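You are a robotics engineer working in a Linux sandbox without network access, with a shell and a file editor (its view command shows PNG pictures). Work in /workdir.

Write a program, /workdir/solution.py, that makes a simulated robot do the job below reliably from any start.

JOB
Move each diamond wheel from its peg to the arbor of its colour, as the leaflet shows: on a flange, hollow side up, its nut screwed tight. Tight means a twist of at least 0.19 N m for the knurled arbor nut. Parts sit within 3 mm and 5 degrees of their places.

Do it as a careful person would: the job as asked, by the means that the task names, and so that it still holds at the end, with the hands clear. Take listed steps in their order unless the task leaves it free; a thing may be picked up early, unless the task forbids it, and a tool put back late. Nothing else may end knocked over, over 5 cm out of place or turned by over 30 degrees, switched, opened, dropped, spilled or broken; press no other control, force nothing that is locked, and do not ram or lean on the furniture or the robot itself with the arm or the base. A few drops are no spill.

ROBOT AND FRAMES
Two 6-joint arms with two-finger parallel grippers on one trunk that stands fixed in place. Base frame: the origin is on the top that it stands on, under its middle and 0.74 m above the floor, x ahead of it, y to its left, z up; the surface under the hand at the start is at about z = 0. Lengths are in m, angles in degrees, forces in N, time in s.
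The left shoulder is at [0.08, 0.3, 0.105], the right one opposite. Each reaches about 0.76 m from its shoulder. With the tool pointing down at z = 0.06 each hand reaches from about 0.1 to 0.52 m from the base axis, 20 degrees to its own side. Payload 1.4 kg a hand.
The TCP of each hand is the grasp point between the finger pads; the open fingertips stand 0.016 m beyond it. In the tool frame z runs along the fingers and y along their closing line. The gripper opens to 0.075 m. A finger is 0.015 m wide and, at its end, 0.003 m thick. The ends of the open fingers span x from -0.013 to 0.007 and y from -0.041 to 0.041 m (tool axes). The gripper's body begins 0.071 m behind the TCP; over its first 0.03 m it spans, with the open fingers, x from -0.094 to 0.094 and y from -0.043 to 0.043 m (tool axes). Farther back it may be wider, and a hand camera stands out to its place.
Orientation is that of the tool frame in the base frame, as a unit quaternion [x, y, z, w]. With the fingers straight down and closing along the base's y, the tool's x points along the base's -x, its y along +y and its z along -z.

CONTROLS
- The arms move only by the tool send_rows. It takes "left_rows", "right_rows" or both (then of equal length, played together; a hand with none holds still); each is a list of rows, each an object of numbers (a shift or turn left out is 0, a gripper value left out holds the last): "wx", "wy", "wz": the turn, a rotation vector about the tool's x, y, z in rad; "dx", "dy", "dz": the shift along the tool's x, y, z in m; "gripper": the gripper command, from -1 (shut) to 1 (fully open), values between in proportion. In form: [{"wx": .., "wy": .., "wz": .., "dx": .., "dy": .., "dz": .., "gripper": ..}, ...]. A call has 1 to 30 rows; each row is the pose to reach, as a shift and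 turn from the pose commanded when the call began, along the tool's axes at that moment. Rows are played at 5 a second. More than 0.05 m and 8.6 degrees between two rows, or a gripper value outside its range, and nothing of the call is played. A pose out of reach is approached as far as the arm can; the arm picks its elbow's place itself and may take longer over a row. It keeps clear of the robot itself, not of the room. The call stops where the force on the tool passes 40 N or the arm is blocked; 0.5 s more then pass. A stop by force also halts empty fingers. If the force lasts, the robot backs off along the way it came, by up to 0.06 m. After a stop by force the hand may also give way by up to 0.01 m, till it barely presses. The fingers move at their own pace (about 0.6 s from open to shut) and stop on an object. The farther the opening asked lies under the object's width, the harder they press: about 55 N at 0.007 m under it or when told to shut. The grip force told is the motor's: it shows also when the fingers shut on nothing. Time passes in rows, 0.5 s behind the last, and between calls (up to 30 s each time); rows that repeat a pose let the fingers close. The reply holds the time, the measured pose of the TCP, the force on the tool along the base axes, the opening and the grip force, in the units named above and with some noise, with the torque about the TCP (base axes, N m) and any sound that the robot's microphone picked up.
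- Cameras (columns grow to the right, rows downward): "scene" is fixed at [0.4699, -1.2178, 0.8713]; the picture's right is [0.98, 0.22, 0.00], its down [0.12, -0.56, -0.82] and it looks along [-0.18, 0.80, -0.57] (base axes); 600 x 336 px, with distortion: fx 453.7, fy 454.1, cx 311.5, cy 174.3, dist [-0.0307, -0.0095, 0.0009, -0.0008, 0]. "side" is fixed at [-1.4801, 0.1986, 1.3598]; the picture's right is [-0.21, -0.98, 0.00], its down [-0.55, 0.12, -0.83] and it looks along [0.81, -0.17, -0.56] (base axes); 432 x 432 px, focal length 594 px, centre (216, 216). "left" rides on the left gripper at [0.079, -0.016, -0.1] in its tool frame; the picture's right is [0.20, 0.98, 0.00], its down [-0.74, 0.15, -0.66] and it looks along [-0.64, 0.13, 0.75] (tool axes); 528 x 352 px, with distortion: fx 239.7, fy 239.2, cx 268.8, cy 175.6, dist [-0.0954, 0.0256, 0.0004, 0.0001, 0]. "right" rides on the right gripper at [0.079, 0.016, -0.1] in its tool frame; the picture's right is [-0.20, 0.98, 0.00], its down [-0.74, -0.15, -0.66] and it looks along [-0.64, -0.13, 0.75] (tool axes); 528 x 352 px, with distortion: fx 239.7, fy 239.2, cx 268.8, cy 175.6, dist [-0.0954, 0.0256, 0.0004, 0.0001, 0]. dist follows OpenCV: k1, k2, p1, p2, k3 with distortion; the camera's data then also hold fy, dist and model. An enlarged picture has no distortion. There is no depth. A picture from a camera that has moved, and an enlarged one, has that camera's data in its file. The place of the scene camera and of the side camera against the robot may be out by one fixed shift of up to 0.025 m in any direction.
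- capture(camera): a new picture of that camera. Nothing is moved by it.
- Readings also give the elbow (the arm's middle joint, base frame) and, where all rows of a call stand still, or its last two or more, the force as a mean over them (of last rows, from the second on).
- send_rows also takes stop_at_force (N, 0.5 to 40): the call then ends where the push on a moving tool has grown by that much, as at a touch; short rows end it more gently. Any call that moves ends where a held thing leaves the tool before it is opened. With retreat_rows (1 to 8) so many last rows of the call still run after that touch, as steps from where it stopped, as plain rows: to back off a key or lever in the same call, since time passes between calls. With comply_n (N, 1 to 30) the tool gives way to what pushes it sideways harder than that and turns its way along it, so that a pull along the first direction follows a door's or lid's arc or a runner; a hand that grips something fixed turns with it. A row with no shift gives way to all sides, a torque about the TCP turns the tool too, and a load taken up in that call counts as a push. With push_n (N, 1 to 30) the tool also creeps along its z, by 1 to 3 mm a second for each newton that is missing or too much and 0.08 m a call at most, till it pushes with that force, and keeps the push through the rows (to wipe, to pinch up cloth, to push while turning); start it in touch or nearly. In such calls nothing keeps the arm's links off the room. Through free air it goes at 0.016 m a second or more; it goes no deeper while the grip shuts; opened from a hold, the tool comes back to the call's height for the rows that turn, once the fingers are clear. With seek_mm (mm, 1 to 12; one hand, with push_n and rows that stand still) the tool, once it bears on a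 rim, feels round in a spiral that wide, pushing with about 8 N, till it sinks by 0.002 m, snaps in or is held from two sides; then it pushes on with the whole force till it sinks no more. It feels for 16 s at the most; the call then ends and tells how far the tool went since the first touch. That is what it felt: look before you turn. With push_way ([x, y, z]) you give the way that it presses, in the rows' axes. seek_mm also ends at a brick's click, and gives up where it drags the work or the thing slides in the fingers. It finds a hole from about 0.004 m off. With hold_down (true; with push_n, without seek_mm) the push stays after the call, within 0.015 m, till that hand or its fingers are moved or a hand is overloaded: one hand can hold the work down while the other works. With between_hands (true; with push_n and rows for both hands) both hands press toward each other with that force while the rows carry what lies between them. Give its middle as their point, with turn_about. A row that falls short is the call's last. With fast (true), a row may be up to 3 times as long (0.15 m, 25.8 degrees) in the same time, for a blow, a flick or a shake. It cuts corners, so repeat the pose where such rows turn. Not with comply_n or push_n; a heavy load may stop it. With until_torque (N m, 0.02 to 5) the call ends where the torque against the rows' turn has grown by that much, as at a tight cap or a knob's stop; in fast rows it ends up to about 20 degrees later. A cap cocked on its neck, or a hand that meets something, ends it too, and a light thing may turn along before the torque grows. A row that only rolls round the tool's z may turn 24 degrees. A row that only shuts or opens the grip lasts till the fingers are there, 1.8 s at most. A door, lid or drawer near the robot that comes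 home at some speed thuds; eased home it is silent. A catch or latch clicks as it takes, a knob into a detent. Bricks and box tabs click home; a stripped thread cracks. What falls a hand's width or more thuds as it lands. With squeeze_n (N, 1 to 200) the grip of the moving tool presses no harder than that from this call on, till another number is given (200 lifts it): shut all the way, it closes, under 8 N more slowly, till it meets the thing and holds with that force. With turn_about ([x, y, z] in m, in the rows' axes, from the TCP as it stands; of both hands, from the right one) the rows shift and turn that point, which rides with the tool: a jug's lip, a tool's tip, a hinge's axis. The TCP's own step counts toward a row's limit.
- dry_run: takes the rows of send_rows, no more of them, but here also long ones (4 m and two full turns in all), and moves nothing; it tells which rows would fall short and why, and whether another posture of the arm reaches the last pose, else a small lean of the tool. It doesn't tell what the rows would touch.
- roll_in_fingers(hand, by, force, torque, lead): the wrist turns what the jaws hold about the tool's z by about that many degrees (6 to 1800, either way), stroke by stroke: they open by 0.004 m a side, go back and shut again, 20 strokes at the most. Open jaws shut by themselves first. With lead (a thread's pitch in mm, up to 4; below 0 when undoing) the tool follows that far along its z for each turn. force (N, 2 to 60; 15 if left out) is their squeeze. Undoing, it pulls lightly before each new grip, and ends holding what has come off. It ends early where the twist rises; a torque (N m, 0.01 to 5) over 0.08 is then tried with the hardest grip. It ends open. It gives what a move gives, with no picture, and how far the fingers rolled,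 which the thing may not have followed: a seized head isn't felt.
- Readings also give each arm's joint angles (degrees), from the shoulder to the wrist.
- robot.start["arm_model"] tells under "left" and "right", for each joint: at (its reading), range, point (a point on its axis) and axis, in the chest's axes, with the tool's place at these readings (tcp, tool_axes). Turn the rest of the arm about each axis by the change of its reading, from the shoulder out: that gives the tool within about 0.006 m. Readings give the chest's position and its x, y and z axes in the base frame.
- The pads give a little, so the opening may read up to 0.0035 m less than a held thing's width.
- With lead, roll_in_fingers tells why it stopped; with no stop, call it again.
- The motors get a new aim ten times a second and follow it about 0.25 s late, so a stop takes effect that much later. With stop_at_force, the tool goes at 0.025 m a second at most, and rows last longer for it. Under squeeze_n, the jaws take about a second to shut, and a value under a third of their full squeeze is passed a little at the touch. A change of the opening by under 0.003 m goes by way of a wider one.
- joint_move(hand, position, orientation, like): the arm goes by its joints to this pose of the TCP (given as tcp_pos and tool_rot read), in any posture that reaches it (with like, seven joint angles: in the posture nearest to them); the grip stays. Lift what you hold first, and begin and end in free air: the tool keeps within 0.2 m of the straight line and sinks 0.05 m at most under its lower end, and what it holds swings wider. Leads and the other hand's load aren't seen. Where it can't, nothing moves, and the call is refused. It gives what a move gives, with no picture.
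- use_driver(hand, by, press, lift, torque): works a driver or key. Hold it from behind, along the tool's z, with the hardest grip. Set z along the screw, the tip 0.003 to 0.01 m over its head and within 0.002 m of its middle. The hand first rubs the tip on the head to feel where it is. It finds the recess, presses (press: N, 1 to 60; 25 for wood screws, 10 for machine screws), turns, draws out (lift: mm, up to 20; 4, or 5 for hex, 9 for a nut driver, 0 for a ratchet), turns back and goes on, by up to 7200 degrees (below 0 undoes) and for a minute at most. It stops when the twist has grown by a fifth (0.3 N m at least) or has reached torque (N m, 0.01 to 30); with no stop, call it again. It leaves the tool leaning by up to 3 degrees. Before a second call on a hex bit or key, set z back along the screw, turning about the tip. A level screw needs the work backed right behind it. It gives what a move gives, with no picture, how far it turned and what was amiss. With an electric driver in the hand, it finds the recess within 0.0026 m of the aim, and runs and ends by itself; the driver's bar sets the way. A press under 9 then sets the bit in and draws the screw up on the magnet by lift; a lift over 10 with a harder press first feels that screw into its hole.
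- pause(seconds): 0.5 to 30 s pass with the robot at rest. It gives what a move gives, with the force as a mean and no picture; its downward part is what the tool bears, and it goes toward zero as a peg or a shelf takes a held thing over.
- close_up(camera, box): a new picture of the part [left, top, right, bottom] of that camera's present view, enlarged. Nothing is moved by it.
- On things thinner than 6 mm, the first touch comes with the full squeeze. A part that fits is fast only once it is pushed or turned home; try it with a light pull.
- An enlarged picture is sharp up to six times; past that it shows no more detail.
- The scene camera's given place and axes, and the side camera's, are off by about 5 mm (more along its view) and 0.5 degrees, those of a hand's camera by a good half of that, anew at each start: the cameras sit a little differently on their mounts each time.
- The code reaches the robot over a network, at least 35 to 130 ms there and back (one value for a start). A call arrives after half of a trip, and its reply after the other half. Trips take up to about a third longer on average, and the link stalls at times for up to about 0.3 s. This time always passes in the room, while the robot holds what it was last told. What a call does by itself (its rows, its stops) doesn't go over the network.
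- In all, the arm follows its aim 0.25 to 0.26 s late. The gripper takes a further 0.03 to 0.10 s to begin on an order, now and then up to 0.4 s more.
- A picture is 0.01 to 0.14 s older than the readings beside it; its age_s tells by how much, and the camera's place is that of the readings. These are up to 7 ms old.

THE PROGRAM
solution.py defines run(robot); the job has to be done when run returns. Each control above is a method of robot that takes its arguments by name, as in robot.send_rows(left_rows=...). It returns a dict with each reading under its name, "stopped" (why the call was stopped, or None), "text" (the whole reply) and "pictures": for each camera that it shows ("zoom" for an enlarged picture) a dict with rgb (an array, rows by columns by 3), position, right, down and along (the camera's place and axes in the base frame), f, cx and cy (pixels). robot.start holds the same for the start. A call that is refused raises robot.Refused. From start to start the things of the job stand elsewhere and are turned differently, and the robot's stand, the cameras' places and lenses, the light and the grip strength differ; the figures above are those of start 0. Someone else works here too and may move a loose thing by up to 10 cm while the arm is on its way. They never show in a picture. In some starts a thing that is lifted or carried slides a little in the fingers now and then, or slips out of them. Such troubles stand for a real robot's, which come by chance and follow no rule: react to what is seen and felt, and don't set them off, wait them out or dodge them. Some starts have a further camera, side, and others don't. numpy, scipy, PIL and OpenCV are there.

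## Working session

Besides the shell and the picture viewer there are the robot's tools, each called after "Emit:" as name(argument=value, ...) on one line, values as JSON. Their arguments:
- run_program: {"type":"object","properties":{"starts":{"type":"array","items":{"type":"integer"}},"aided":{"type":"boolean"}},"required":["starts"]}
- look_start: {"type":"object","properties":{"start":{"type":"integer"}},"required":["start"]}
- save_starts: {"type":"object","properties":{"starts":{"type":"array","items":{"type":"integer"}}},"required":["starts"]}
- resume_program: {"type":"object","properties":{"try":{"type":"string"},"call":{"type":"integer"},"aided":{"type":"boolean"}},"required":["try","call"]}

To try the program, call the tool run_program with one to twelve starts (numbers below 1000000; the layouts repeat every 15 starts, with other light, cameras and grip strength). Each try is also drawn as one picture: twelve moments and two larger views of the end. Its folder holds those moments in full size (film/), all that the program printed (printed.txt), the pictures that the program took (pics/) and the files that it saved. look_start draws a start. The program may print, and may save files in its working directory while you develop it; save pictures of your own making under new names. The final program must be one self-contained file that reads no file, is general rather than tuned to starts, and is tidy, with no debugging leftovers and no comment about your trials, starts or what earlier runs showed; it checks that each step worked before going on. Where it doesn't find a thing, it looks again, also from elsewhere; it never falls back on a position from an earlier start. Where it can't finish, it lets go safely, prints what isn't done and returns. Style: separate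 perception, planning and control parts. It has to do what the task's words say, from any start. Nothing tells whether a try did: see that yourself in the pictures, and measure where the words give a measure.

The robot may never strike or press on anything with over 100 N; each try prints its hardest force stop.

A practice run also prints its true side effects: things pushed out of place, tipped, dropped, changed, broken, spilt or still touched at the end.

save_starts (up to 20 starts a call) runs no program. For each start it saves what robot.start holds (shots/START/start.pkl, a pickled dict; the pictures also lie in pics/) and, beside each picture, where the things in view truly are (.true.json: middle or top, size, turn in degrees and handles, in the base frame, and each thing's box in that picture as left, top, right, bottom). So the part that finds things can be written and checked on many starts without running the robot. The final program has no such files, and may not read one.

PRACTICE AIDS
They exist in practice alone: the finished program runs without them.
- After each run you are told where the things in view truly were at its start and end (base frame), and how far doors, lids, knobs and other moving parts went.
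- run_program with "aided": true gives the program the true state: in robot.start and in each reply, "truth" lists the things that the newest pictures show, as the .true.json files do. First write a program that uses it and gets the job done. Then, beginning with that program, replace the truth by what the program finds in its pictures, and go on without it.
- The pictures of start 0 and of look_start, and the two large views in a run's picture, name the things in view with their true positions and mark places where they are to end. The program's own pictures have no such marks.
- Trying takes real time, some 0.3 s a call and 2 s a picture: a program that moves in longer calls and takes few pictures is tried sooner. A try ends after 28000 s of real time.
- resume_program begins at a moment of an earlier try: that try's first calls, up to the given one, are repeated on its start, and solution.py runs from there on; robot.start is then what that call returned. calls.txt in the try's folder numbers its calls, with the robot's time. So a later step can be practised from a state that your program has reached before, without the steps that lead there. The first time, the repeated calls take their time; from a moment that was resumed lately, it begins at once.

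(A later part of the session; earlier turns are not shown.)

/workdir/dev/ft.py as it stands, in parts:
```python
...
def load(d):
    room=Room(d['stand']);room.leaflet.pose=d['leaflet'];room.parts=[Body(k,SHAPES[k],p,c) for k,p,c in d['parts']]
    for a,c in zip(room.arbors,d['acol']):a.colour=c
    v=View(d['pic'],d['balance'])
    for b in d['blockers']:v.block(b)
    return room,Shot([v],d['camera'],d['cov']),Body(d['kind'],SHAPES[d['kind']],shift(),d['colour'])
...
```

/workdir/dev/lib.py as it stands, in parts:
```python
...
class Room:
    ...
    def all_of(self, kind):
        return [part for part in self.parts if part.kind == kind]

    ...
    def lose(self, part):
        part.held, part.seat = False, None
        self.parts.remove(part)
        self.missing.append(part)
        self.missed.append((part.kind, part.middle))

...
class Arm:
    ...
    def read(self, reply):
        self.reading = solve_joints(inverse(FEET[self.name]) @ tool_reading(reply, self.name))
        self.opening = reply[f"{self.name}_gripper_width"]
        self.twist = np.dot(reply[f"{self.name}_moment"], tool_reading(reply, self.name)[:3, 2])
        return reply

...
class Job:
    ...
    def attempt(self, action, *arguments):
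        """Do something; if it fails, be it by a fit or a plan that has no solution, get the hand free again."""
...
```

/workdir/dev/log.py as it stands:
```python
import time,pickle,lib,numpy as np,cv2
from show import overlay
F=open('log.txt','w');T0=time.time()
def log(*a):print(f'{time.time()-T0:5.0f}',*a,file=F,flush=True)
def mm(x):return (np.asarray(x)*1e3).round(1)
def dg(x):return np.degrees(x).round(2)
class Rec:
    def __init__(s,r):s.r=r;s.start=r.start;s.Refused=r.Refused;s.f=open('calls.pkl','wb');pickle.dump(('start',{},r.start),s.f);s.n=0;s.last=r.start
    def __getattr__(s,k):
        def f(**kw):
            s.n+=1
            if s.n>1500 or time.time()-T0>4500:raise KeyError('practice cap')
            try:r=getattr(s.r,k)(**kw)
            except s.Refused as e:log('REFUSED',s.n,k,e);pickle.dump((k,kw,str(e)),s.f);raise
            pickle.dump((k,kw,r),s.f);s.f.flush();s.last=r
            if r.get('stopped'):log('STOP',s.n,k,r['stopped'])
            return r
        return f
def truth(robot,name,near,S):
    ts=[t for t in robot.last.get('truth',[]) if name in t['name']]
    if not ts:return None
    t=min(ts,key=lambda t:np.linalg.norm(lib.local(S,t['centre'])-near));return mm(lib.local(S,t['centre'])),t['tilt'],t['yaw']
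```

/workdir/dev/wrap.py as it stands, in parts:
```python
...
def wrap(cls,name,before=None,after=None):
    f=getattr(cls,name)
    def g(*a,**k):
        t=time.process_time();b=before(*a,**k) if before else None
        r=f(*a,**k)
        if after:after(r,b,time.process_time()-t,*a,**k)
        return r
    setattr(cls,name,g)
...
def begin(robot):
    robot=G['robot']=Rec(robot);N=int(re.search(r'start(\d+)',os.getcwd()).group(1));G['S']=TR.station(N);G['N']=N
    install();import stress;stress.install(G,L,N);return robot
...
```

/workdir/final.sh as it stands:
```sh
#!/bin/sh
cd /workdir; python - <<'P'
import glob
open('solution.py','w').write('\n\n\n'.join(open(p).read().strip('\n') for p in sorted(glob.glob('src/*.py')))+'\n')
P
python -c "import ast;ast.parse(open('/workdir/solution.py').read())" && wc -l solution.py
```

```bash
cd /workdir && ls runs/025_start90/pics/*.png | tail -9 | xargs -n1 basename | tr '\n' ' '; python - <<'P'
import cv2,glob,numpy as np
fs=sorted(glob.glob('/workdir/runs/025_start90/pics/*zoom.png'))
ims=[cv2.resize(cv2.imread(f),(600,400)) for f in ('/workdir/runs/037_start154/pics/301_zoom.png',fs[-2])]
cv2.imwrite('/tmp/m.png',np.hstack(ims))
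P
grep -n "NUT = " -A12 src/20_shapes.py
```

```text
526_zoom.png 540_right.png 541_zoom.png 543_right.png 544_zoom.png 551_right.png 552_zoom.png 605_right.png 606_zoom.png 129:NUT = Shape(
130-    tubes=[(0, 17, 0, 4), (0, 14, 4, 26), (0, 19, 26, 44)],
131-    rings=[(18.8, 43.4, FAR, VIVID, EITHER), (18, 43.9, NEAR, GREY, LESS), (18.7, 43.2, NEAR, GREY, MORE),
132-           (18.9, 26.7, NEAR, VIVID, EITHER), (16.9, 0.3, NEAR, VIVID, LESS), (16.9, 3.4, FAR, VIVID, LESS)],
133-    under=[(19, 43.5, NEAR, VIVID, LESS), (19, 26.5, FAR, VIVID, LESS), (16.8, 0.2, FAR, VIVID, EITHER),
134-           (16.9, 3.4, NEAR, VIVID, EITHER), (11, 0, BOTH, GREY, EITHER)],
135-    walls=[(19, 27, 42, VIVID, LESS), (14, 5, 25, VIVID, LESS)])
136-SHAPES = {"flange": FLANGE, "wheel": WHEEL, "nut": NUT}                   # in the leaflet's order
137-SEATS = {"flange": 28 * MM, "wheel": 42 * MM, "nut": 50 * MM}             # their heights on an arbor
138-LEAFLET_SIZE = np.array([210, 98, 268]) * MM        # half width, half depth, height
139-LEAFLET_FACE = hinge(0, 60 * DEG, (0, -96 * MM, 6 * MM))
140-LEAFLET = Shape(lines=[turned_rows(LEAFLET_FACE, rows)
141-                       for rows in rectangle_rows((-210, 210), (0, 303), 0, GREY, MORE, 12)])
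```

View /tmp/m.png

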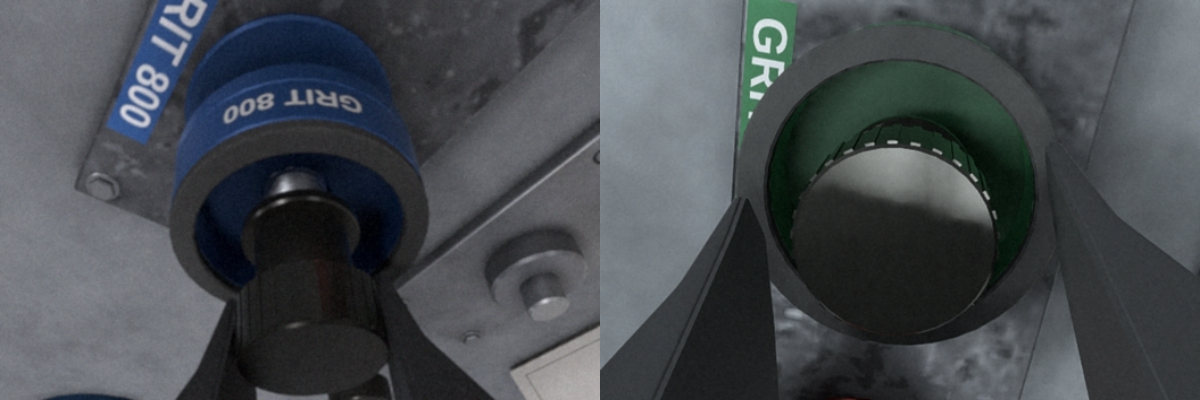

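```bash
cd /workdir && sed -n 156,250p src/45_eyes.py; sed -n 88,100p dev/wrap.py; grep -n "def lose" -B32 -A14 src/50_room.py; ls runs/037_start154/o | grep job | tr '\n' ' '; grep -n "== screw" runs/037_start154/log.txt
```

```text
        """The match of a part that shows at a spot: upright on the bench or, once it has been handled, anyhow."""
        frames = slide_match(shot, part, [shift(*self.room.footing(part, spot, shot.camera[:3, 3]))], 30 * MM)
        best = self.best_fit(shot, part, frames, spread(0, (5 * MM, 5 * MM, 0)))
        for tilts, leeway in ((LYING[part.kind], 0.5), ((0, *LEANING[part.kind]), 8)):
            if best.likeness < PLAIN and part.pose is not None:
                fallen = self.fallen_match(shot, part, spot, tilts, np.array((leeway, leeway, 8)) * DEG)
                best = fallen if fallen.likeness > best.likeness + 0.07 else best
        return best

    def fallen_match(self, shot, part, spot, tilts, leeway):
        """The match of a part that rests at a spot with one of some tilts, give or take a leeway of its turn."""
        eye, middle = shot.camera[:3, 3], shift(z=-part.shape.height / 2)
        frames = self.room.settle(part, [shift(*spot) @ turn @ middle for turn in resting_turns(tilts)], eye)
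        frames = slide_match(shot, part, frames, 20 * MM)[:5]
        cov, along = spread(leeway, 5 * MM), np.r_[0, 0, 0, unit(spot - eye)] * 4.9 * MM
        for _ in range(2):
            match = self.best_fit(shot, part, self.room.settle(part, frames, eye), cov - np.outer(along, along))
            frames = [match.pose]
        over = inverse(middle) @ hinge(0, np.pi) @ middle
        for turn in (shift(), over)[:(match.likeness > MET) * (1 if part.kind == "flange" else 2)]:
            frames = nudge(match.pose @ turn, np.outer((0, 2, -2, 4, -4), along))    # its size tells its distance
            sized = self.best_fit(shot, part, frames, cov + 2 * np.outer(along, along))
            sunk = carry(sized.pose, part.shape.skin)[:, 2].min() < -8 * MM
            match = sized if sized.likeness > match.likeness + 0.05 * (sized.likeness < PLAIN) and not sunk else match
        if part.kind == "flange" and unit(local(match.pose, eye))[2] < 0.45:         # edge on, it is like any corner
            if match.likeness < PLAIN or self.room.distance(carry(match.pose, FLANGE.skin), [part]).min() < 0.02:
                return Match(0, match.pose)
        return match

    def overlook(self, name):
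        """Look for the missing parts in enlarged quarters of a fixed camera's view of the bench."""
        room = self.room
        shot = self.capture(name, *room.cameras[name])
        for xs, ys in itertools.product(((-0.5, 0), (-0.05, 0.45)), ((-0.3, 0.05), (0, 0.38))):
            if room.missing:
                shot = self.enlarge(name, shot, list(itertools.product(xs, ys, (0, 0.05))))
                fit = fit_scene(shot.views, shot.camera, 4 * shot.cov, room.bodies(), 4 * MM, room.marks())
                self.search(name, shot._replace(camera=fit.camera))

    def search(self, name, shot):
        """Look for the missing parts in a shot: on the arbors and pegs, then wherever one may show."""
        room, spots, eye = self.room, {}, shot.camera[:3, 3]
        if name != "side" and any(part.pose is not None for part in room.missing):
            leaflet = find_leaflet([shot], room.leaflet.pose, (0.03, 0.04, 12 * DEG))
            room.leaflet.pose = room.leaflet.pose if leaflet is None else leaflet
        for part in list(room.missing):
            match = self.find_seated(shot, part)
            if str(part) not in spots:
                likely = np.reshape(likely_spots(shot, part), (-1, 3))
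                spots[str(part)] = list(likely[room.could_show(part, likely, eye)][:4])
            while match.likeness < SURE and spots[str(part)]:
                spot = spots[str(part)].pop(0)
                if room.could_show(part, spot[None], eye)[0]:
                    match = self.examine(name, shot, part, spot)
            if match.likeness < SURE and name in FEET and part.kind == "flange":
                match = self.find_tucked(name, shot, part)
            if match.likeness >= SURE:
                room.place(part, match.pose)

    def find_seated(self, shot, part):
        """The match of a missing part on an arbor or peg: square on it or, failing that, cocked."""
        seats = self.room.seats_near(part)
        square = self.best_fit(shot, part, seats, THREADED if part.kind == "nut" else SEATED)
        if square.likeness > PLAIN:
            return square
        cocked = [nudge(seat, np.r_[axis * 12 * DEG, 3 * MM * UP]) for seat in seats for axis in circle(6)
                  if length((seat[:3, 3] - part.at)[:2]) < 0.02]
        askew = self.best_fit(shot, part, cocked, spread(5 * DEG, 2 * MM))
        return askew if askew.likeness > square.likeness + 0.08 else square

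    def find_tucked(self, name, shot, part):
        """The match of a flange that has a side under the trunk's base."""
        trunk = self.room.trunk
        if not shot.views[0].shows(local(shot.camera, trunk.at)):
            return Match(0, None)
        shot = self.enlarge(name, shot, ball_round(trunk.at, 0.09))
        shot = shot._replace(camera=fit_scene(shot.views, shot.camera, LOOSE, [trunk], 10 * MM).camera)
        frames = [shift(*trunk.at + far * MM * out) for far in (42, 54, 66) for out in circle(24)]
        return self.best_fit(shot, part, slide_match(shot, part, frames, 7.5 * MM, [trunk])[:3], LOOSE)

    def examine(self, name, shot, part, spot):
        """The match at a spot, less where the part could not be or has been missed before."""
        shot = self.enlarge(name, shot, ball_round(spot, part.shape.radius + 0.025))
        likeness, frame = self.identify(shot, part, spot)
        if likeness < MET:
            return Match(0, frame)
        middle, eye = carry(frame, UP * part.shape.height / 2), shot.camera[:3, 3]
        likeness *= not self.room.in_trunk(middle)
        likeness *= self.room.distance(carry(frame, part.shape.skin), [self.room.leaflet]).min() > -6 * MM
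        if part.kind == "nut":
            likeness *= 1.3 - 0.55 * brightness(shot, middle + 0.75 * (carry(frame, part.shape.skin) - middle))
        if part.kind == "wheel" and length(np.cross(CLAMP_DISC - eye, unit(middle - eye))) < 0.04:
            likeness -= PLAIN - SURE                                 # the disc is much like a wheel
        misses = sum(kind == part.kind and length(middle - place) < 0.015 for kind, place in self.room.missed)
        return Match(likeness - 0.04 * np.clip(misses - 1, 0, 3), frame)
        L(traceback.format_exc());print(traceback.format_exc()[-60:])
    L('END');print(*[f'{k} {v[:4]}x{len(v)};' for k,v in G.get('said',{}).items()],'calls',robot.n,'real',round(time.time()-T0),'cpu',round(time.process_time()))
def resume(robot,run,n,kind,steps):
    robot=begin(robot);robot.n=n
    job=pickle.load(open(f'/workdir/runs/{run}/o/{n:04}_job.pkl','rb'))
    for o in [job,job.eyes]+job.arms:o.robot=robot
    try:
        if job.working.load:job.attempt(job.recover)
        for _ in range(steps):
            if job.undone(kind):job.attempt(job.step,kind)
    except Exception:
        L(traceback.format_exc());print(traceback.format_exc()[-300:])
    L('END');print(*[f'{k} {v[:4]}x{len(v)};' for k,v in G.get('said',{}).items()])
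36-        self.cameras = {}            # the fixed ones: pose and covariance
37-
38-    def bodies(self):
39-        return self.fixtures + self.parts + [self.trunk]
40-
41-    def marks(self):
42-        """The things whose places are sure enough to find a camera by."""
43-        return self.fixtures + [part for part in self.parts if part.seat and part.kind != "nut"]
44-
45-    def all_of(self, kind):
46-        return [part for part in self.parts if part.kind == kind]
47-
48-    def on(self, arbor, kind):
49-        return next((part for part in self.all_of(kind) if part.seat is arbor), None)
50-
51-    def post_in(self, part):
52-        """The arbor or peg that goes through a part's bore."""
53-        return next((post for post in self.arbors + self.pegs if length((part.at - post.at)[:2]) < 5 * MM), None)
54-
55-    def place(self, part, frame):
56-        """Note where a part was seen, and whether it sits there as it should."""
57-        part.pose, part.held, part.seat = frame, False, None
58-        if part in self.missing:
59-            self.missing.remove(part)
60-            self.parts.append(part)
61-        post, level = self.post_in(part), lean(frame) < 4 * DEG
62-        above = part.at[2] - (PEG_SEAT if post in self.pegs else SEATS[part.kind])
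63-        if post and level and -2.5 * MM < above < (8 if part.kind == "nut" else 2.5) * MM:
64-            if post in self.pegs or (part.colour in (None, post.colour) and not self.on(post, part.kind)):
65-                part.seat = post
66-        part.cov = (THREADED if part.kind == "nut" else SEATED) if part.seat else LOOSE if level else ASKEW
67-
68:    def lose(self, part):
69-        part.held, part.seat = False, None
70-        self.parts.remove(part)
71-        self.missing.append(part)
72-        self.missed.append((part.kind, part.middle))
73-
74-    def seats_near(self, part):
75-        """Poses of a missing part on the free arbors and pegs near where it was last."""
76-        height = THREAD_TOP if part.kind == "nut" else SEATS[part.kind]
77-        seats = [shift(z=height) @ arbor.pose for arbor in self.arbors if not self.on(arbor, part.kind)]
78-        seats += [shift(z=PEG_SEAT) @ peg.pose for peg in self.pegs if not self.on(peg, "wheel")]
79-        return [seat for seat in seats if part.pose is not None and length((seat[:3, 3] - part.at)[:2]) < 0.1]
80-
81-    def distance(self, points, ignore=()):
82-        """How far points are from the nearest thing that stands on the bench."""
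0071_job.pkl 0095_job.pkl 0124_job.pkl 0147_job.pkl 0174_job.pkl 0185_job.pkl 0187_job.pkl 0216_job.pkl 0240_job.pkl 0264_job.pkl 0274_job.pkl 0302_job.pkl 0350_job.pkl 0377_job.pkl 0402_job.pkl 0448_job.pkl 0474_job.pkl 403:  598 #302 t439 == screw
517:  829 #402 t669 == screw
596: 1028 #474 t849 == screw
```

```bash
cd /workdir && cat > solution.py <<'P'
import sys;sys.path.insert(0,"/workdir/dev")
import wrap,pickle
def run(robot):
    robot=wrap.begin(robot);robot.n=302
    job=pickle.load(open('/workdir/runs/037_start154/o/0302_job.pkl','rb'))
    for o in [job,job.eyes]+job.arms:o.robot=robot
    nut=[p for p in job.room.all_of('nut') if p.seat][0]
    for k in range(2):
        nut.tight=False
        job.room.lose(nut)
        job.attempt(job.recover)
        for _ in range(3):
            job.attempt(job.step,'nut')
            print(k,[(str(p.seat),p.tight) for p in job.room.all_of('nut')])
            if nut.tight:break
P
```

```text
(no output)
```

Emit:
resume_program(try="037_start154", call=302, aided=true)

```text
start 154: the program ran to its end; ended at 729 s after 132 calls; force stops 0; side effects: none; picture: runs/038_start154/film.png
truly, at the start (base frame, m): backing flange middle [0.23, -0.236, 0.007], turned -160.0 degrees; green diamond wheel middle [0.414, -0.088, 0.038], turned -45.0 degrees; backing flange middle [0.17, 0.116, 0.007], turned -54.0 degrees; red diamond wheel middle [0.505, -0.179, 0.038], turned -45.0 degrees; backing flange middle [0.198, 0.03, 0.007], turned 3.0 degrees; blue diamond wheel middle [0.322, 0.004, 0.038], turned -45.0 degrees; knurled arbor nut middle [0.581, -0.273, 0.022], turned -133.0 degrees; knurled arbor nut middle [0.571, -0.35, 0.022], turned 53.0 degrees; knurled arbor nut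 middle [0.666, -0.23, 0.022], turned -82.0 degrees; wheel magazine leaflet middle [0.551, 0.049, 0.133], turned -45.0 degrees; clamp disc middle [0.643, -0.481, 0.013], turned -5.0 degrees; grinding segment middle [0.695, -0.613, 0.049], turned 45.0 degrees; grinding segment middle [0.722, -0.586, 0.049], turned 45.0 degrees
truly, at the end (base frame, m): backing flange middle [0.403, -0.283, 0.035], turned 132.0 degrees; green diamond wheel middle [0.219, -0.099, 0.056], turned 6.0 degrees; backing flange middle [0.22, -0.099, 0.035], turned -76.0 degrees; red diamond wheel middle [0.311, -0.191, 0.056], turned -65.0 degrees; backing flange middle [0.312, -0.191, 0.035], turned -26.0 degrees; blue diamond wheel middle [0.403, -0.283, 0.056], turned -98.0 degrees; knurled arbor nut middle [0.403, -0.283, 0.072], turned 175.0 degrees; knurled arbor nut middle [0.322, -0.4, 0.022], turned 38.0 degrees; knurled arbor nut middle [0.284, -0.503, 0.022], turned -134.0 degrees; clamp disc middle [0.643, -0.481, 0.013], turned -5.0 degrees; wheel magazine leaflet middle [0.551, 0.049, 0.133], turned -45.0 degrees; grinding segment middle [0.722, -0.586, 0.049], turned 45.0 degrees; grinding segment middle [0.695, -0.613, 0.049], turned 45.0 degrees
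0 [('None', False), ('None', False), ('blue arbor', False)]
0 [('None', False), ('None', False), ('blue arbor', True)]
1 [('None', False), ('None', False), ('blue arbor', False)]
1 [('None', False), ('None', False), ('blue arbor', True)]
```

```bash
cd /workdir && ./final.sh && awk 'length>120' solution.py; python - <<'P'
import ast,collections,re
s=open('solution.py').read();t=ast.parse(s)
names=collections.Counter(re.findall(r'[A-Za-z_]\w*',s))
for n in ast.walk(t):
    if isinstance(n,(ast.FunctionDef,ast.ClassDef)) and names[n.name]<2 and not n.name.startswith('__'):print('unused',n.name)
    if isinstance(n,ast.FunctionDef):
        st={x.id for x in ast.walk(n) if isinstance(x,ast.Name) and isinstance(x.ctx,ast.Store)}|{a.arg for a in n.args.args}
        ld={x.id for x in ast.walk(n) if isinstance(x,ast.Name) and isinstance(x.ctx,ast.Load)}
        if st-ld-{'_','self'}:print(n.name,st-ld-{'_','self'})
for n in t.body:
    if isinstance(n,ast.Assign):
        for x in ast.walk(n.targets[0]):
            if isinstance(x,ast.Name) and names[x.id]<2:print('unused',x.id)
    if isinstance(n,(ast.Import,ast.ImportFrom)):
        for a in n.names:
            if names[a.asname or a.name]<2:print('unused import',a.name)
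P
grep -n -i -E "open\(|truth|pickle|debug|trial[s ]|start [0-9]|imwrite|print\(" solution.py; sed -n 1,30p solution.py; grep -n "^# ---" solution.py; cp solution.py old/solution_039.py; rm -rf old/src_1200; cp -r src old/src_1200; md5sum solution.py
```

```text
2228 solution.py
unused run
897:        trial = Body(part.kind, part.shape, None, part.colour, cov)
2191:                print(f"Setback: {trouble}.")
2206:                print(f"Not done: the {kind} of the {arbor}.")
2226:        print("Not done: the arbors and the leaflet were not found, so nothing was mounted.")
"""Mount three diamond wheels on their arbors: flanges first, then wheels, then nuts.

Everything is reckoned in the frame of the arbor plate: its origin lies on the bench
under the middle arbor, x runs along the row of arbors and y towards the feed pegs.
Lengths are in metres and angles in radians; a pose is a 4 x 4 matrix.
"""
import contextlib
import itertools
import re
from collections import Counter, namedtuple

import cv2
import numpy as np
from scipy.sparse.csgraph import dijkstra
from scipy.spatial.transform import Rotation

MM = 1e-3
DEG = np.pi / 180
UP = np.array([0.0, 0.0, 1.0])


class Setback(Exception):
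    """A step did not work; the state has to be looked at again."""


# --------------------------------------------------------------------------- geometry

def pose(turn=(0, 0, 0), at=(0, 0, 0)):
    """Poses from rotation vectors and positions, broadcast against each other."""
    turn, at = np.broadcast_arrays(np.asarray(turn, float), np.asarray(at, float))
26:# --------------------------------------------------------------------------- geometry
104:# ------------------------------------------------------------------------- kinematics
152:# ----------------------------------------------------------------- perception: shapes
338:# --------------------------------------------------------------- perception: pictures
502:# ----------------------------------------------------------------- perception: search
717:# ------------------------------------------------- perception: where the arms truly are
803:# ---------------------------------------------------------------- perception: looking
1054:# ------------------------------------------------------------------ planning: the room
1210:# ------------------------------------------------------------------- planning: motions
1380:# --------------------------------------------------------------------- planning: grips
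1587:# ------------------------------------------------------------------- control: the arms
1774:# ----------------------------------------------------------------- control: the skills
1992:# -------------------------------------------------------------------- control: the job
4c1fd1fc15e6b77288c69851e09149c2  solution.py
```

Emit:
run_program(starts=[160,161,162,163,164,165,166,167,168,169,172,174])

```text
start 160: the program ran to its end; ended at 962 s after 555 calls; force stops 0; side effects: none; picture: runs/039_start160/film.png
truly, at the start (base frame, m): backing flange middle [0.11, -0.019, 0.007], turned -15.0 degrees; green diamond wheel middle [0.414, -0.088, 0.038], turned -45.0 degrees; backing flange middle [0.2, 0.182, 0.007], turned 158.0 degrees; red diamond wheel middle [0.506, -0.18, 0.038], turned -45.0 degrees; backing flange middle [0.143, -0.145, 0.007], turned -176.0 degrees; blue diamond wheel middle [0.322, 0.004, 0.038], turned -45.0 degrees; knurled arbor nut middle [0.239, -0.286, 0.022], turned -133.0 degrees; knurled arbor nut middle [0.619, -0.327, 0.022], turned -89.0 degrees; knurled arbor nut middle [0.497, -0.423, 0.022], turned -10.0 degrees; wheel magazine leaflet middle [0.572, -0.004, 0.133], turned -46.0 degrees; clamp disc middle [0.643, -0.481, 0.013], turned -5.0 degrees
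truly, at the end (base frame, m): backing flange middle [0.311, -0.191, 0.035], turned -39.0 degrees; green diamond wheel middle [0.219, -0.099, 0.056], turned -33.0 degrees; backing flange middle [0.219, -0.099, 0.035], turned -165.0 degrees; red diamond wheel middle [0.311, -0.191, 0.056], turned -1.0 degrees; backing flange middle [0.403, -0.283, 0.035], turned 154.0 degrees; blue diamond wheel middle [0.403, -0.283, 0.056], turned -85.0 degrees; knurled arbor nut middle [0.403, -0.283, 0.072], turned -118.0 degrees; knurled arbor nut middle [0.219, -0.099, 0.072], turned -29.0 degrees; knurled arbor nut middle [0.311, -0.191, 0.072], turned 28.0 degrees

start 161: the program ran to its end; ended at 915 s after 463 calls; force stops 0; side effects: none; picture: runs/039_start161/film.png
truly, at the start (base frame, m): backing flange middle [0.133, 0.039, 0.007], turned 119.0 degrees; green diamond wheel middle [0.378, -0.053, 0.038], turned -45.0 degrees; backing flange middle [0.048, 0.149, 0.007], turned -99.0 degrees; red diamond wheel middle [0.47, -0.145, 0.038], turned -45.0 degrees; backing flange middle [0.144, -0.194, 0.007], turned 15.0 degrees; blue diamond wheel middle [0.286, 0.039, 0.038], turned -45.0 degrees; knurled arbor nut middle [0.62, -0.261, 0.022], turned -116.0 degrees; knurled arbor nut middle [0.486, -0.336, 0.022], turned 18.0 degrees; knurled arbor nut middle [0.381, -0.371, 0.022], turned 125.0 degrees; clamp disc middle [0.608, -0.445, 0.013], turned -5.0 degrees; wheel magazine leaflet middle [0.517, 0.024, 0.133], turned -45.0 degrees; grinding segment middle [0.715, -0.523, 0.049], turned 45.0 degrees; segment holder middle [0.728, -0.509, 0.011], turned -45.0 degrees; grinding segment middle [0.77, -0.468, 0.049], turned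 45.0 degrees; grinding segment middle [0.797, -0.44, 0.049], turned 45.0 degrees
truly, at the end (base frame, m): backing flange middle [0.184, -0.064, 0.035], turned 81.0 degrees; green diamond wheel middle [0.184, -0.064, 0.056], turned -26.0 degrees; backing flange middle [0.276, -0.156, 0.035], turned 29.0 degrees; red diamond wheel middle [0.276, -0.156, 0.056], turned 4.0 degrees; backing flange middle [0.367, -0.247, 0.035], turned 15.0 degrees; blue diamond wheel middle [0.367, -0.248, 0.056], turned -91.0 degrees; knurled arbor nut middle [0.276, -0.156, 0.072], turned -93.0 degrees; knurled arbor nut middle [0.184, -0.064, 0.072], turned 131.0 degrees; knurled arbor nut middle [0.368, -0.247, 0.072], turned 148.0 degrees
Setback: the right arm finds no free way.
Setback: the right arm finds no free way.

start 162: the program ran to its end; ended at 835 s after 422 calls; force stops 0; side effects: none; picture: runs/039_start162/film.png
truly, at the start (base frame, m): backing flange middle [0.27, 0.549, 0.007], turned -88.0 degrees; green diamond wheel middle [0.38, 0.295, 0.038], turned -90.0 degrees; backing flange middle [0.015, 0.467, 0.007], turned -52.0 degrees; red diamond wheel middle [0.38, 0.165, 0.038], turned -90.0 degrees; backing flange middle [0.517, 0.588, 0.007], turned 21.0 degrees; blue diamond wheel middle [0.38, 0.425, 0.038], turned -90.0 degrees; knurled arbor nut middle [0.322, 0.08, 0.022], turned 55.0 degrees; knurled arbor nut middle [0.482, 0.004, 0.022], turned -36.0 degrees; knurled arbor nut middle [0.308, 0.322, 0.022], turned 89.0 degrees; grinding segment middle [0.402, -0.275, 0.049], turned 0.0 degrees; grinding segment middle [0.363, -0.275, 0.049], turned 0.0 degrees; grinding segment middle [0.324, -0.275, 0.049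], turned 0.0 degrees; grinding segment middle [0.285, -0.275, 0.049], turned 0.0 degrees; wheel magazine leaflet middle [0.548, 0.311, 0.133], turned -93.0 degrees; segment holder middle [0.305, -0.275, 0.011], turned -90.0 degrees; grinding segment middle [0.246, -0.275, 0.049], turned 0.0 degrees
truly, at the end (base frame, m): backing flange middle [0.235, 0.425, 0.035], turned -103.0 degrees; green diamond wheel middle [0.235, 0.425, 0.056], turned -56.0 degrees; backing flange middle [0.235, 0.165, 0.035], turned 143.0 degrees; red diamond wheel middle [0.235, 0.295, 0.056], turned -62.0 degrees; backing flange middle [0.235, 0.295, 0.035], turned 167.0 degrees; blue diamond wheel middle [0.235, 0.165, 0.056], turned -147.0 degrees; knurled arbor nut middle [0.235, 0.425, 0.072], turned 130.0 degrees; knurled arbor nut middle [0.235, 0.295, 0.072], turned 24.0 degrees; knurled arbor nut middle [0.235, 0.165, 0.072], turned 44.0 degrees; brass wedge middle [0.205, -0.64, 0.026], turned 0.0 degrees; wedge holder middle [0.305, -0.666, 0.009], turned -90.0 degrees

start 163: the program ran to its end; ended at 912 s after 470 calls; force stops 0; side effects: none; picture: runs/039_start163/film.png
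truly, at the start (base frame, m): backing flange middle [0.15, 0.049, 0.007], turned -106.0 degrees; green diamond wheel middle [0.449, -0.053, 0.038], turned -45.0 degrees; backing flange middle [0.229, -0.236, 0.007], turned -172.0 degrees; red diamond wheel middle [0.54, -0.144, 0.038], turned -44.0 degrees; backing flange middle [0.264, 0.127, 0.007], turned -139.0 degrees; blue diamond wheel middle [0.357, 0.039, 0.038], turned -45.0 degrees; knurled arbor nut middle [0.427, -0.373, 0.022], turned -38.0 degrees; knurled arbor nut middle [0.518, -0.365, 0.022], turned -60.0 degrees; knurled arbor nut middle [0.634, -0.28, 0.022], turned 27.0 degrees; clamp disc middle [0.679, -0.445, 0.013], turned -5.0 degrees; wheel magazine leaflet middle [0.572, 0.087, 0.133], turned -43.0 degrees; grinding segment middle [0.73, -0.578, 0.049], turned 45.0 degrees
truly, at the end (base frame, m): backing flange middle [0.346, -0.156, 0.035], turned -159.0 degrees; green diamond wheel middle [0.255, -0.064, 0.056], turned -49.0 degrees; backing flange middle [0.438, -0.248, 0.035], turned -119.0 degrees; red diamond wheel middle [0.346, -0.155, 0.056], turned -108.0 degrees; backing flange middle [0.254, -0.063, 0.035], turned -45.0 degrees; blue diamond wheel middle [0.438, -0.247, 0.056], turned -102.0 degrees; knurled arbor nut middle [0.438, -0.247, 0.072], turned -15.0 degrees; knurled arbor nut middle [0.346, -0.156, 0.072], turned -120.0 degrees; knurled arbor nut middle [0.255, -0.064, 0.072], turned 80.0 degrees
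Setback: the right arm was stopped: stopped in row 10 (right hand): the held thing left the tool; the commanded pose is now the measured one.

start 164: the program ran to its end; ended at 1242 s after 641 calls; force stops 0; side effects: none; picture: runs/039_start164/film.png
truly, at the start (base frame, m): backing flange middle [0.149, -0.143, 0.007], turned -75.0 degrees; green diamond wheel middle [0.414, -0.018, 0.038], turned -45.0 degrees; backing flange middle [0.174, 0.218, 0.007], turned 174.0 degrees; red diamond wheel middle [0.506, -0.11, 0.038], turned -45.0 degrees; backing flange middle [0.272, 0.247, 0.007], turned -125.0 degrees; blue diamond wheel middle [0.322, 0.074, 0.038], turned -45.0 degrees; knurled arbor nut middle [0.267, -0.34, 0.022], turned 124.0 degrees; knurled arbor nut middle [0.565, -0.22, 0.022], turned 33.0 degrees; knurled arbor nut middle [0.296, -0.249, 0.022], turned 69.0 degrees; clamp disc middle [0.643, -0.41, 0.013], turned -5.0 degrees; wheel magazine leaflet middle [0.569, 0.074, 0.133], turned -46.0 degrees; grinding segment middle [0.695, -0.543, 0.049], turned 45.0 degrees; grinding segment middle [0.722, -0.515, 0.049], turned 45.0 degrees; grinding segment middle [0.75, -0.488, 0.049], turned 45.0 degrees; grinding segment middle [0.777, -0.46, 0.049], turned 45.0 degrees; segment holder middle [0.764, -0.474, 0.011], turned -45.0 degrees
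truly, at the end (base frame, m): backing flange middle [0.403, -0.212, 0.035], turned -113.0 degrees; green diamond wheel middle [0.219, -0.028, 0.056], turned -32.0 degrees; backing flange middle [0.219, -0.028, 0.035], turned -6.0 degrees; red diamond wheel middle [0.311, -0.12, 0.056], turned -65.0 degrees; backing flange middle [0.311, -0.12, 0.035], turned -67.0 degrees; blue diamond wheel middle [0.403, -0.212, 0.056], turned -140.0 degrees; knurled arbor nut middle [0.403, -0.212, 0.072], turned -159.0 degrees; knurled arbor nut middle [0.311, -0.12, 0.072], turned 41.0 degrees; knurled arbor nut middle [0.219, -0.028, 0.072], turned 157.0 degrees
Setback: the right arm was stopped: stopped in row 16 (right hand): the held thing left the tool; the commanded pose is now the measured one.
Setback: the fingers did not get to the blue wheel.
Setback: the fingers did not get to the blue wheel.

start 165: the program ran to its end; ended at 882 s after 473 calls; force stops 0; side effects: none; picture: runs/039_start165/film.png
truly, at the start (base frame, m): backing flange middle [0.295, 0.209, 0.007], turned 123.0 degrees; green diamond wheel middle [0.414, -0.088, 0.038], turned -45.0 degrees; backing flange middle [0.142, -0.189, 0.007], turned 21.0 degrees; red diamond wheel middle [0.506, -0.18, 0.038], turned -45.0 degrees; backing flange middle [0.117, -0.043, 0.007], turned 101.0 degrees; blue diamond wheel middle [0.322, 0.004, 0.038], turned -45.0 degrees; knurled arbor nut middle [0.454, -0.438, 0.022], turned -40.0 degrees; knurled arbor nut middle [0.231, -0.302, 0.022], turned 4.0 degrees; knurled arbor nut middle [0.591, -0.288, 0.022], turned 117.0 degrees; clamp disc middle [0.643, -0.481, 0.013], turned -5.0 degrees; wheel magazine leaflet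 middle [0.541, 0.04, 0.133], turned -46.0 degrees; grinding segment middle [0.695, -0.613, 0.049], turned 45.0 degrees; grinding segment middle [0.722, -0.586, 0.049], turned 45.0 degrees; grinding segment middle [0.75, -0.558, 0.049], turned 45.0 degrees
truly, at the end (base frame, m): backing flange middle [0.22, -0.099, 0.035], turned 124.0 degrees; green diamond wheel middle [0.22, -0.099, 0.056], turned -34.0 degrees; backing flange middle [0.403, -0.283, 0.035], turned 22.0 degrees; red diamond wheel middle [0.311, -0.191, 0.056], turned -62.0 degrees; backing flange middle [0.311, -0.191, 0.035], turned 41.0 degrees; blue diamond wheel middle [0.404, -0.283, 0.056], turned -92.0 degrees; knurled arbor nut middle [0.311, -0.191, 0.072], turned -3.0 degrees; knurled arbor nut middle [0.403, -0.283, 0.072], turned 72.0 degrees; knurled arbor nut middle [0.219, -0.099, 0.072], turned 169.0 degrees; wheel magazine leaflet middle [0.541, 0.04, 0.133], turned -46.0 degrees

start 166: the program ran to its end; ended at 3111 s after 1949 calls; force stops 0; side effects: none; picture: runs/039_start166/film.png
truly, at the start (base frame, m): backing flange middle [0.102, 0.039, 0.007], turned -13.0 degrees; green diamond wheel middle [0.449, -0.053, 0.038], turned -45.0 degrees; backing flange middle [0.378, 0.241, 0.007], turned -52.0 degrees; red diamond wheel middle [0.541, -0.145, 0.038], turned -45.0 degrees; backing flange middle [0.195, 0.177, 0.007], turned -77.0 degrees; blue diamond wheel middle [0.357, 0.039, 0.038], turned -45.0 degrees; knurled arbor nut middle [0.509, -0.216, 0.022], turned 140.0 degrees; knurled arbor nut middle [0.622, -0.262, 0.022], turned 162.0 degrees; knurled arbor nut middle [0.318, -0.301, 0.022], turned 102.0 degrees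; clamp disc middle [0.679, -0.445, 0.013], turned -5.0 degrees; wheel magazine leaflet middle [0.603, 0.018, 0.133], turned -47.0 degrees; grinding segment middle [0.758, -0.55, 0.049], turned 45.0 degrees
truly, at the end (base frame, m): green diamond wheel middle [0.449, -0.053, 0.038], turned -45.0 degrees; backing flange middle [0.347, -0.156, 0.035], turned -112.0 degrees; red diamond wheel middle [0.347, -0.156, 0.056], turned 39.0 degrees; backing flange middle [0.439, -0.247, 0.035], turned -144.0 degrees; blue diamond wheel middle [0.438, -0.247, 0.056], turned -71.0 degrees; knurled arbor nut middle [0.438, -0.247, 0.072], turned 140.0 degrees; knurled arbor nut middle [0.622, -0.262, 0.022], turned 162.0 degrees; knurled arbor nut middle [0.346, -0.156, 0.072], turned 131.0 degrees
Setback: the left arm finds no free way.
Setback: the left arm finds no free way.
Setback: no flange can be brought to its arbor.
Setback: no flange can be brought to its arbor.
Setback: no flange can be brought to its arbor.
Setback: no flange can be brought to its arbor.
Setback: no flange can be brought to its arbor.
Not done: the flange of the green arbor.
Not done: the wheel of the green arbor.
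Not done: the nut of the green arbor.

start 167: the program ran to its end; ended at 1108 s after 575 calls; force stops 0; side effects: none; picture: runs/039_start167/film.png
truly, at the start (base frame, m): backing flange middle [0.145, -0.199, 0.007], turned 21.0 degrees; green diamond wheel middle [0.449, -0.053, 0.038], turned -45.0 degrees; backing flange middle [0.109, 0.032, 0.007], turned 135.0 degrees; red diamond wheel middle [0.541, -0.145, 0.038], turned -45.0 degrees; backing flange middle [0.061, 0.134, 0.007], turned 172.0 degrees; blue diamond wheel middle [0.357, 0.039, 0.038], turned -45.0 degrees; knurled arbor nut middle [0.379, -0.418, 0.022], turned -180.0 degrees; knurled arbor nut middle [0.231, -0.297, 0.022], turned 84.0 degrees; knurled arbor nut middle [0.616, -0.311, 0.022], turned 155.0 degrees; wheel magazine leaflet middle [0.56, 0.088, 0.133], turned -43.0 degrees; clamp disc middle [0.679, -0.445, 0.013], turned -5.0 degrees; grinding segment middle [0.73, -0.578, 0.049], turned 45.0 degrees
truly, at the end (base frame, m): backing flange middle [0.438, -0.248, 0.035], turned 22.0 degrees; green diamond wheel middle [0.254, -0.064, 0.056], turned -26.0 degrees; backing flange middle [0.347, -0.155, 0.035], turned 79.0 degrees; red diamond wheel middle [0.347, -0.156, 0.056], turned 12.0 degrees; backing flange middle [0.254, -0.063, 0.035], turned 127.0 degrees; blue diamond wheel middle [0.439, -0.248, 0.056], turned -56.0 degrees; knurled arbor nut middle [0.255, -0.064, 0.072], turned -129.0 degrees; knurled arbor nut middle [0.438, -0.247, 0.072], turned 47.0 degrees; knurled arbor nut middle [0.346, -0.156, 0.072], turned -176.0 degrees
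Setback: the right arm finds no free way.
Setback: the right arm finds no free way.
Setback: the right arm finds no free way.
Setback: the right arm was stopped: stopped in row 12 (right hand): the held thing left the tool; the commanded pose is now the measured one.

start 168: the program ran to its end; ended at 978 s after 520 calls; force stops 0; side effects: none; picture: runs/039_start168/film.png
truly, at the start (base frame, m): backing flange middle [0.338, 0.208, 0.007], turned 78.0 degrees; green diamond wheel middle [0.414, -0.088, 0.038], turned -45.0 degrees; backing flange middle [0.124, -0.013, 0.007], turned 104.0 degrees; red diamond wheel middle [0.506, -0.18, 0.038], turned -45.0 degrees; backing flange middle [0.251, 0.243, 0.007], turned -150.0 degrees; blue diamond wheel middle [0.322, 0.004, 0.038], turned -45.0 degrees; knurled arbor nut middle [0.202, -0.235, 0.022], turned 137.0 degrees; knurled arbor nut middle [0.623, -0.304, 0.022], turned 166.0 degrees; knurled arbor nut middle [0.3, -0.457, 0.022], turned -110.0 degrees; clamp disc middle [0.643, -0.481, 0.013], turned -5.0 degrees; wheel magazine leaflet middle [0.542, 0.023, 0.133], turned -47.0 degrees; grinding segment middle [0.722, -0.586, 0.049], turned 45.0 degrees; grinding segment middle [0.695, -0.613, 0.049], turned 45.0 degrees; grinding segment middle [0.75, -0.558, 0.049], turned 45.0 degrees
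truly, at the end (base frame, m): backing flange middle [0.219, -0.099, 0.035], turned -111.0 degrees; green diamond wheel middle [0.219, -0.098, 0.056], turned 4.0 degrees; backing flange middle [0.403, -0.283, 0.035], turned 25.0 degrees; red diamond wheel middle [0.311, -0.191, 0.056], turned -19.0 degrees; backing flange middle [0.311, -0.19, 0.035], turned 165.0 degrees; blue diamond wheel middle [0.403, -0.282, 0.056], turned -94.0 degrees; knurled arbor nut middle [0.403, -0.283, 0.072], turned 152.0 degrees; knurled arbor nut middle [0.219, -0.099, 0.072], turned -141.0 degrees; knurled arbor nut middle [0.311, -0.191, 0.072], turned -54.0 degrees
Setback: the left arm was stopped: out of reach.

start 169: the program ran to its end; ended at 896 s after 494 calls; force stops 0; side effects: none; picture: runs/039_start169/film.png
truly, at the start (base frame, m): backing flange middle [0.23, -0.236, 0.007], turned -160.0 degrees; green diamond wheel middle [0.414, -0.088, 0.038], turned -45.0 degrees; backing flange middle [0.17, 0.116, 0.007], turned -54.0 degrees; red diamond wheel middle [0.505, -0.179, 0.038], turned -45.0 degrees; backing flange middle [0.198, 0.03, 0.007], turned 3.0 degrees; blue diamond wheel middle [0.322, 0.004, 0.038], turned -45.0 degrees; knurled arbor nut middle [0.581, -0.273, 0.022], turned -133.0 degrees; knurled arbor nut middle [0.571, -0.35, 0.022], turned 53.0 degrees; knurled arbor nut middle [0.666, -0.23, 0.022], turned -82.0 degrees; wheel magazine leaflet middle [0.551, 0.049, 0.133], turned -45.0 degrees; clamp disc middle [0.643, -0.481, 0.013], turned -5.0 degrees; grinding segment middle [0.695, -0.613, 0.049], turned 45.0 degrees; grinding segment middle [0.722, -0.586, 0.049], turned 45.0 degrees
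truly, at the end (base frame, m): backing flange middle [0.403, -0.283, 0.035], turned 132.0 degrees; green diamond wheel middle [0.219, -0.099, 0.056], turned -26.0 degrees; backing flange middle [0.219, -0.099, 0.035], turned -76.0 degrees; red diamond wheel middle [0.311, -0.191, 0.056], turned -58.0 degrees; backing flange middle [0.312, -0.191, 0.035], turned -26.0 degrees; blue diamond wheel middle [0.403, -0.283, 0.056], turned -94.0 degrees; knurled arbor nut middle [0.311, -0.191, 0.072], turned 156.0 degrees; knurled arbor nut middle [0.403, -0.283, 0.072], turned 68.0 degrees; knurled arbor nut middle [0.219, -0.099, 0.072], turned -37.0 degrees

start 172: the program ran to its end; ended at 1009 s after 526 calls; force stops 0; side effects: none; picture: runs/039_start172/film.png
truly, at the start (base frame, m): backing flange middle [0.148, 0.008, 0.007], turned -160.0 degrees; green diamond wheel middle [0.449, -0.053, 0.038], turned -45.0 degrees; backing flange middle [0.159, 0.125, 0.007], turned 158.0 degrees; red diamond wheel middle [0.541, -0.145, 0.038], turned -45.0 degrees; backing flange middle [0.308, 0.157, 0.007], turned -42.0 degrees; blue diamond wheel middle [0.357, 0.039, 0.038], turned -45.0 degrees; knurled arbor nut middle [0.73, -0.264, 0.022], turned -34.0 degrees; knurled arbor nut middle [0.351, -0.354, 0.022], turned 55.0 degrees; knurled arbor nut middle [0.586, -0.26, 0.022], turned 47.0 degrees; clamp disc middle [0.679, -0.445, 0.013], turned -5.0 degrees; wheel magazine leaflet middle [0.592, 0.075, 0.133], turned -45.0 degrees; grinding segment middle [0.73, -0.578, 0.049], turned 45.0 degrees; grinding segment middle [0.758, -0.55, 0.049], turned 45.0 degrees
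truly, at the end (base frame, m): backing flange middle [0.255, -0.064, 0.035], turned -179.0 degrees; green diamond wheel middle [0.254, -0.064, 0.056], turned 11.0 degrees; backing flange middle [0.438, -0.248, 0.035], turned 158.0 degrees; red diamond wheel middle [0.346, -0.155, 0.056], turned -108.0 degrees; backing flange middle [0.347, -0.155, 0.035], turned -73.0 degrees; blue diamond wheel middle [0.438, -0.248, 0.056], turned -92.0 degrees; knurled arbor nut middle [0.255, -0.064, 0.072], turned 26.0 degrees; knurled arbor nut middle [0.438, -0.247, 0.072], turned 70.0 degrees; knurled arbor nut middle [0.346, -0.156, 0.072], turned 44.0 degrees
Setback: the right arm was stopped: stopped in row 9 (right hand): the held thing left the tool; the commanded pose is now the measured one.
Setback: the right arm was stopped: stopped in row 10 (right hand): the held thing left the tool; the commanded pose is now the measured one.

start 174: the program ran to its end; ended at 890 s after 443 calls; force stops 0; side effects: none; picture: runs/039_start174/film.png
truly, at the start (base frame, m): backing flange middle [0.087, 0.545, 0.007], turned -145.0 degrees; green diamond wheel middle [0.38, 0.295, 0.038], turned -90.0 degrees; backing flange middle [0.315, 0.284, 0.007], turned -12.0 degrees; red diamond wheel middle [0.38, 0.165, 0.038], turned -90.0 degrees; backing flange middle [0.185, 0.557, 0.007], turned 33.0 degrees; blue diamond wheel middle [0.38, 0.425, 0.038], turned -90.0 degrees; knurled arbor nut middle [0.489, -0.043, 0.022], turned 13.0 degrees; knurled arbor nut middle [0.097, 0.091, 0.022], turned 101.0 degrees; knurled arbor nut middle [0.154, 0.19, 0.022], turned 159.0 degrees; grinding segment middle [0.402, -0.275, 0.049], turned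 0.0 degrees; grinding segment middle [0.363, -0.275, 0.049], turned 0.0 degrees; grinding segment middle [0.324, -0.275, 0.049], turned 0.0 degrees; grinding segment middle [0.285, -0.275, 0.049], turned 0.0 degrees; segment holder middle [0.305, -0.275, 0.011], turned -90.0 degrees; wheel magazine leaflet middle [0.548, 0.345, 0.133], turned -91.0 degrees; grinding segment middle [0.246, -0.275, 0.049], turned 0.0 degrees
truly, at the end (base frame, m): backing flange middle [0.235, 0.165, 0.035], turned 95.0 degrees; green diamond wheel middle [0.235, 0.425, 0.056], turned -50.0 degrees; backing flange middle [0.235, 0.425, 0.035], turned 20.0 degrees; red diamond wheel middle [0.234, 0.295, 0.056], turned -72.0 degrees; blue diamond wheel middle [0.234, 0.165, 0.056], turned -156.0 degrees; knurled arbor nut middle [0.235, 0.295, 0.072], turned 73.0 degrees; knurled arbor nut middle [0.235, 0.165, 0.072], turned 137.0 degrees; knurled arbor nut middle [0.235, 0.425, 0.072], turned -148.0 degrees; wedge holder middle [0.305, -0.666, 0.009], turned -90.0 degrees
```

View /workdir/runs/039_start166/film.png

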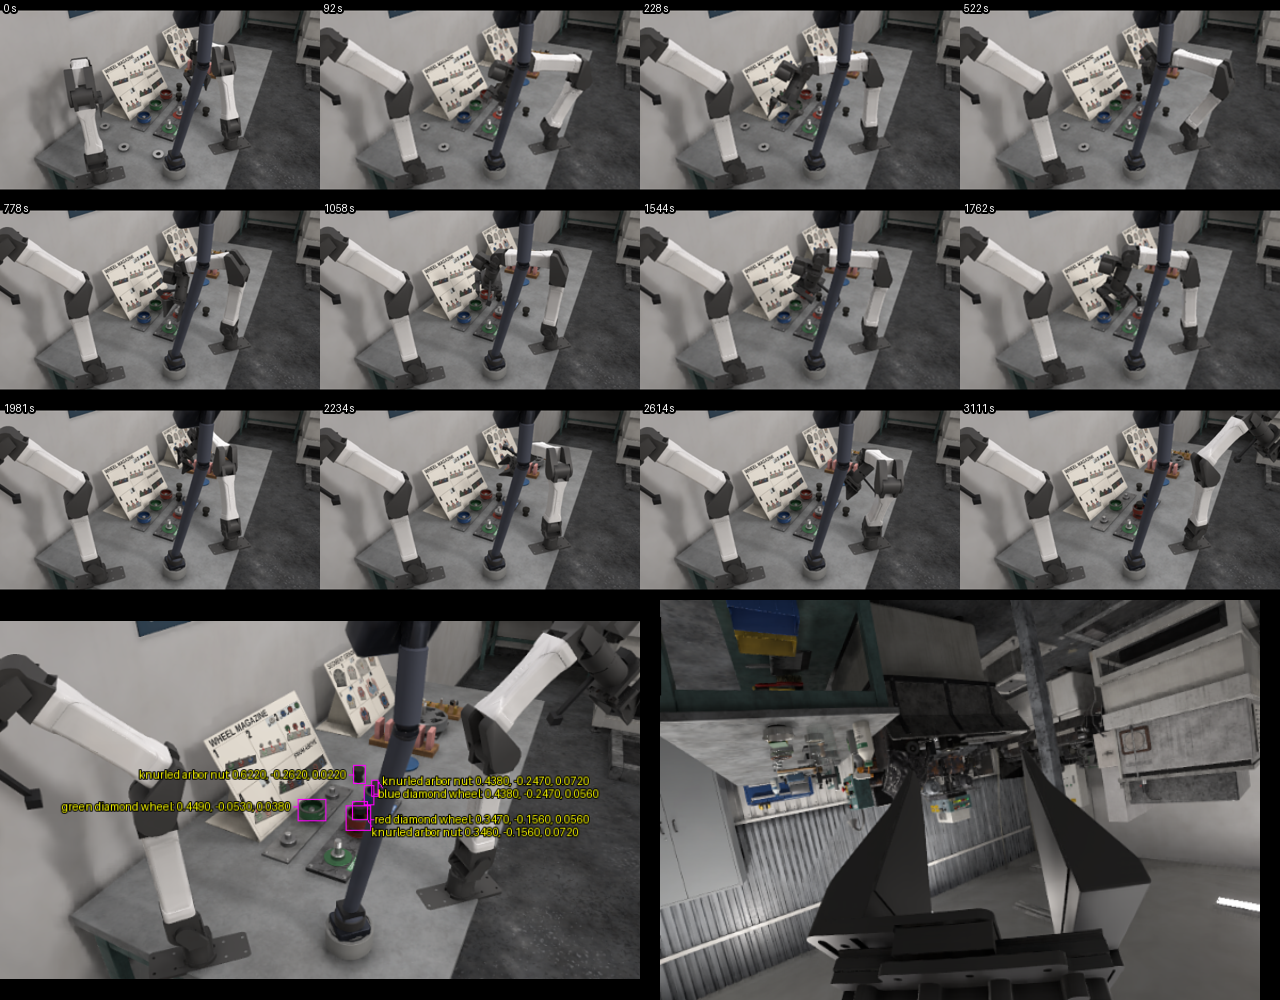

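```bash
cd /workdir && ls runs/039_start166/film; ls runs/039_start166/pics | grep png | grep -v zoom | sort -n | sed 's/.png//; s/ight//; s/eft//' | head -120 | tr '\n' ' '
```

```text
00_0s.png
01_92s.png
02_228s.png
03_522s.png
04_778s.png
05_1058s.png
06_1544s.png
07_1762s.png
08_1981s.png
09_2234s.png
10_2614s.png
11_3111s.png
000_l 000_r 000_scene 000_side 004_scene 020_side 029_r 030_r 035_r 036_r 041_r 042_r 047_r 052_r 054_r 063_r 073_r 081_scene 107_side 134_r 145_r 154_r 164_r 167_scene 190_side 210_r 219_r 230_l 235_l 239_l 245_l 249_l 254_l 259_l 268_l 276_l 282_scene 304_side 322_l 330_l 342_r 349_r 354_scene 376_side 400_r 408_r 417_r 426_r 429_r 439_r 449_l 460_l 468_l 477_r 487_r 490_r 502_r 506_r 516_r 522_scene 543_side 564_r 571_r 578_r 583_r 588_scene 609_side 633_r 639_r 649_l 656_l 662_scene 683_side 693_r 698_r 706_r 710_r 717_r 722_scene 743_side 766_r 774_r 781_r 788_r 793_scene 814_side 838_r 845_r 856_l 863_l 868_scene 889_side 912_l 920_l 929_r 936_r 941_scene 962_side 985_r 992_r 1000_r 1008_r 1013_scene 1034_side 1057_r 1064_r 1073_r 1080_r 1085_scene 1106_side 1129_r 1136_r 1148_l 1156_l 1162_scene 1183_side 1204_l 1211_l 1223_r 1230_r 
```

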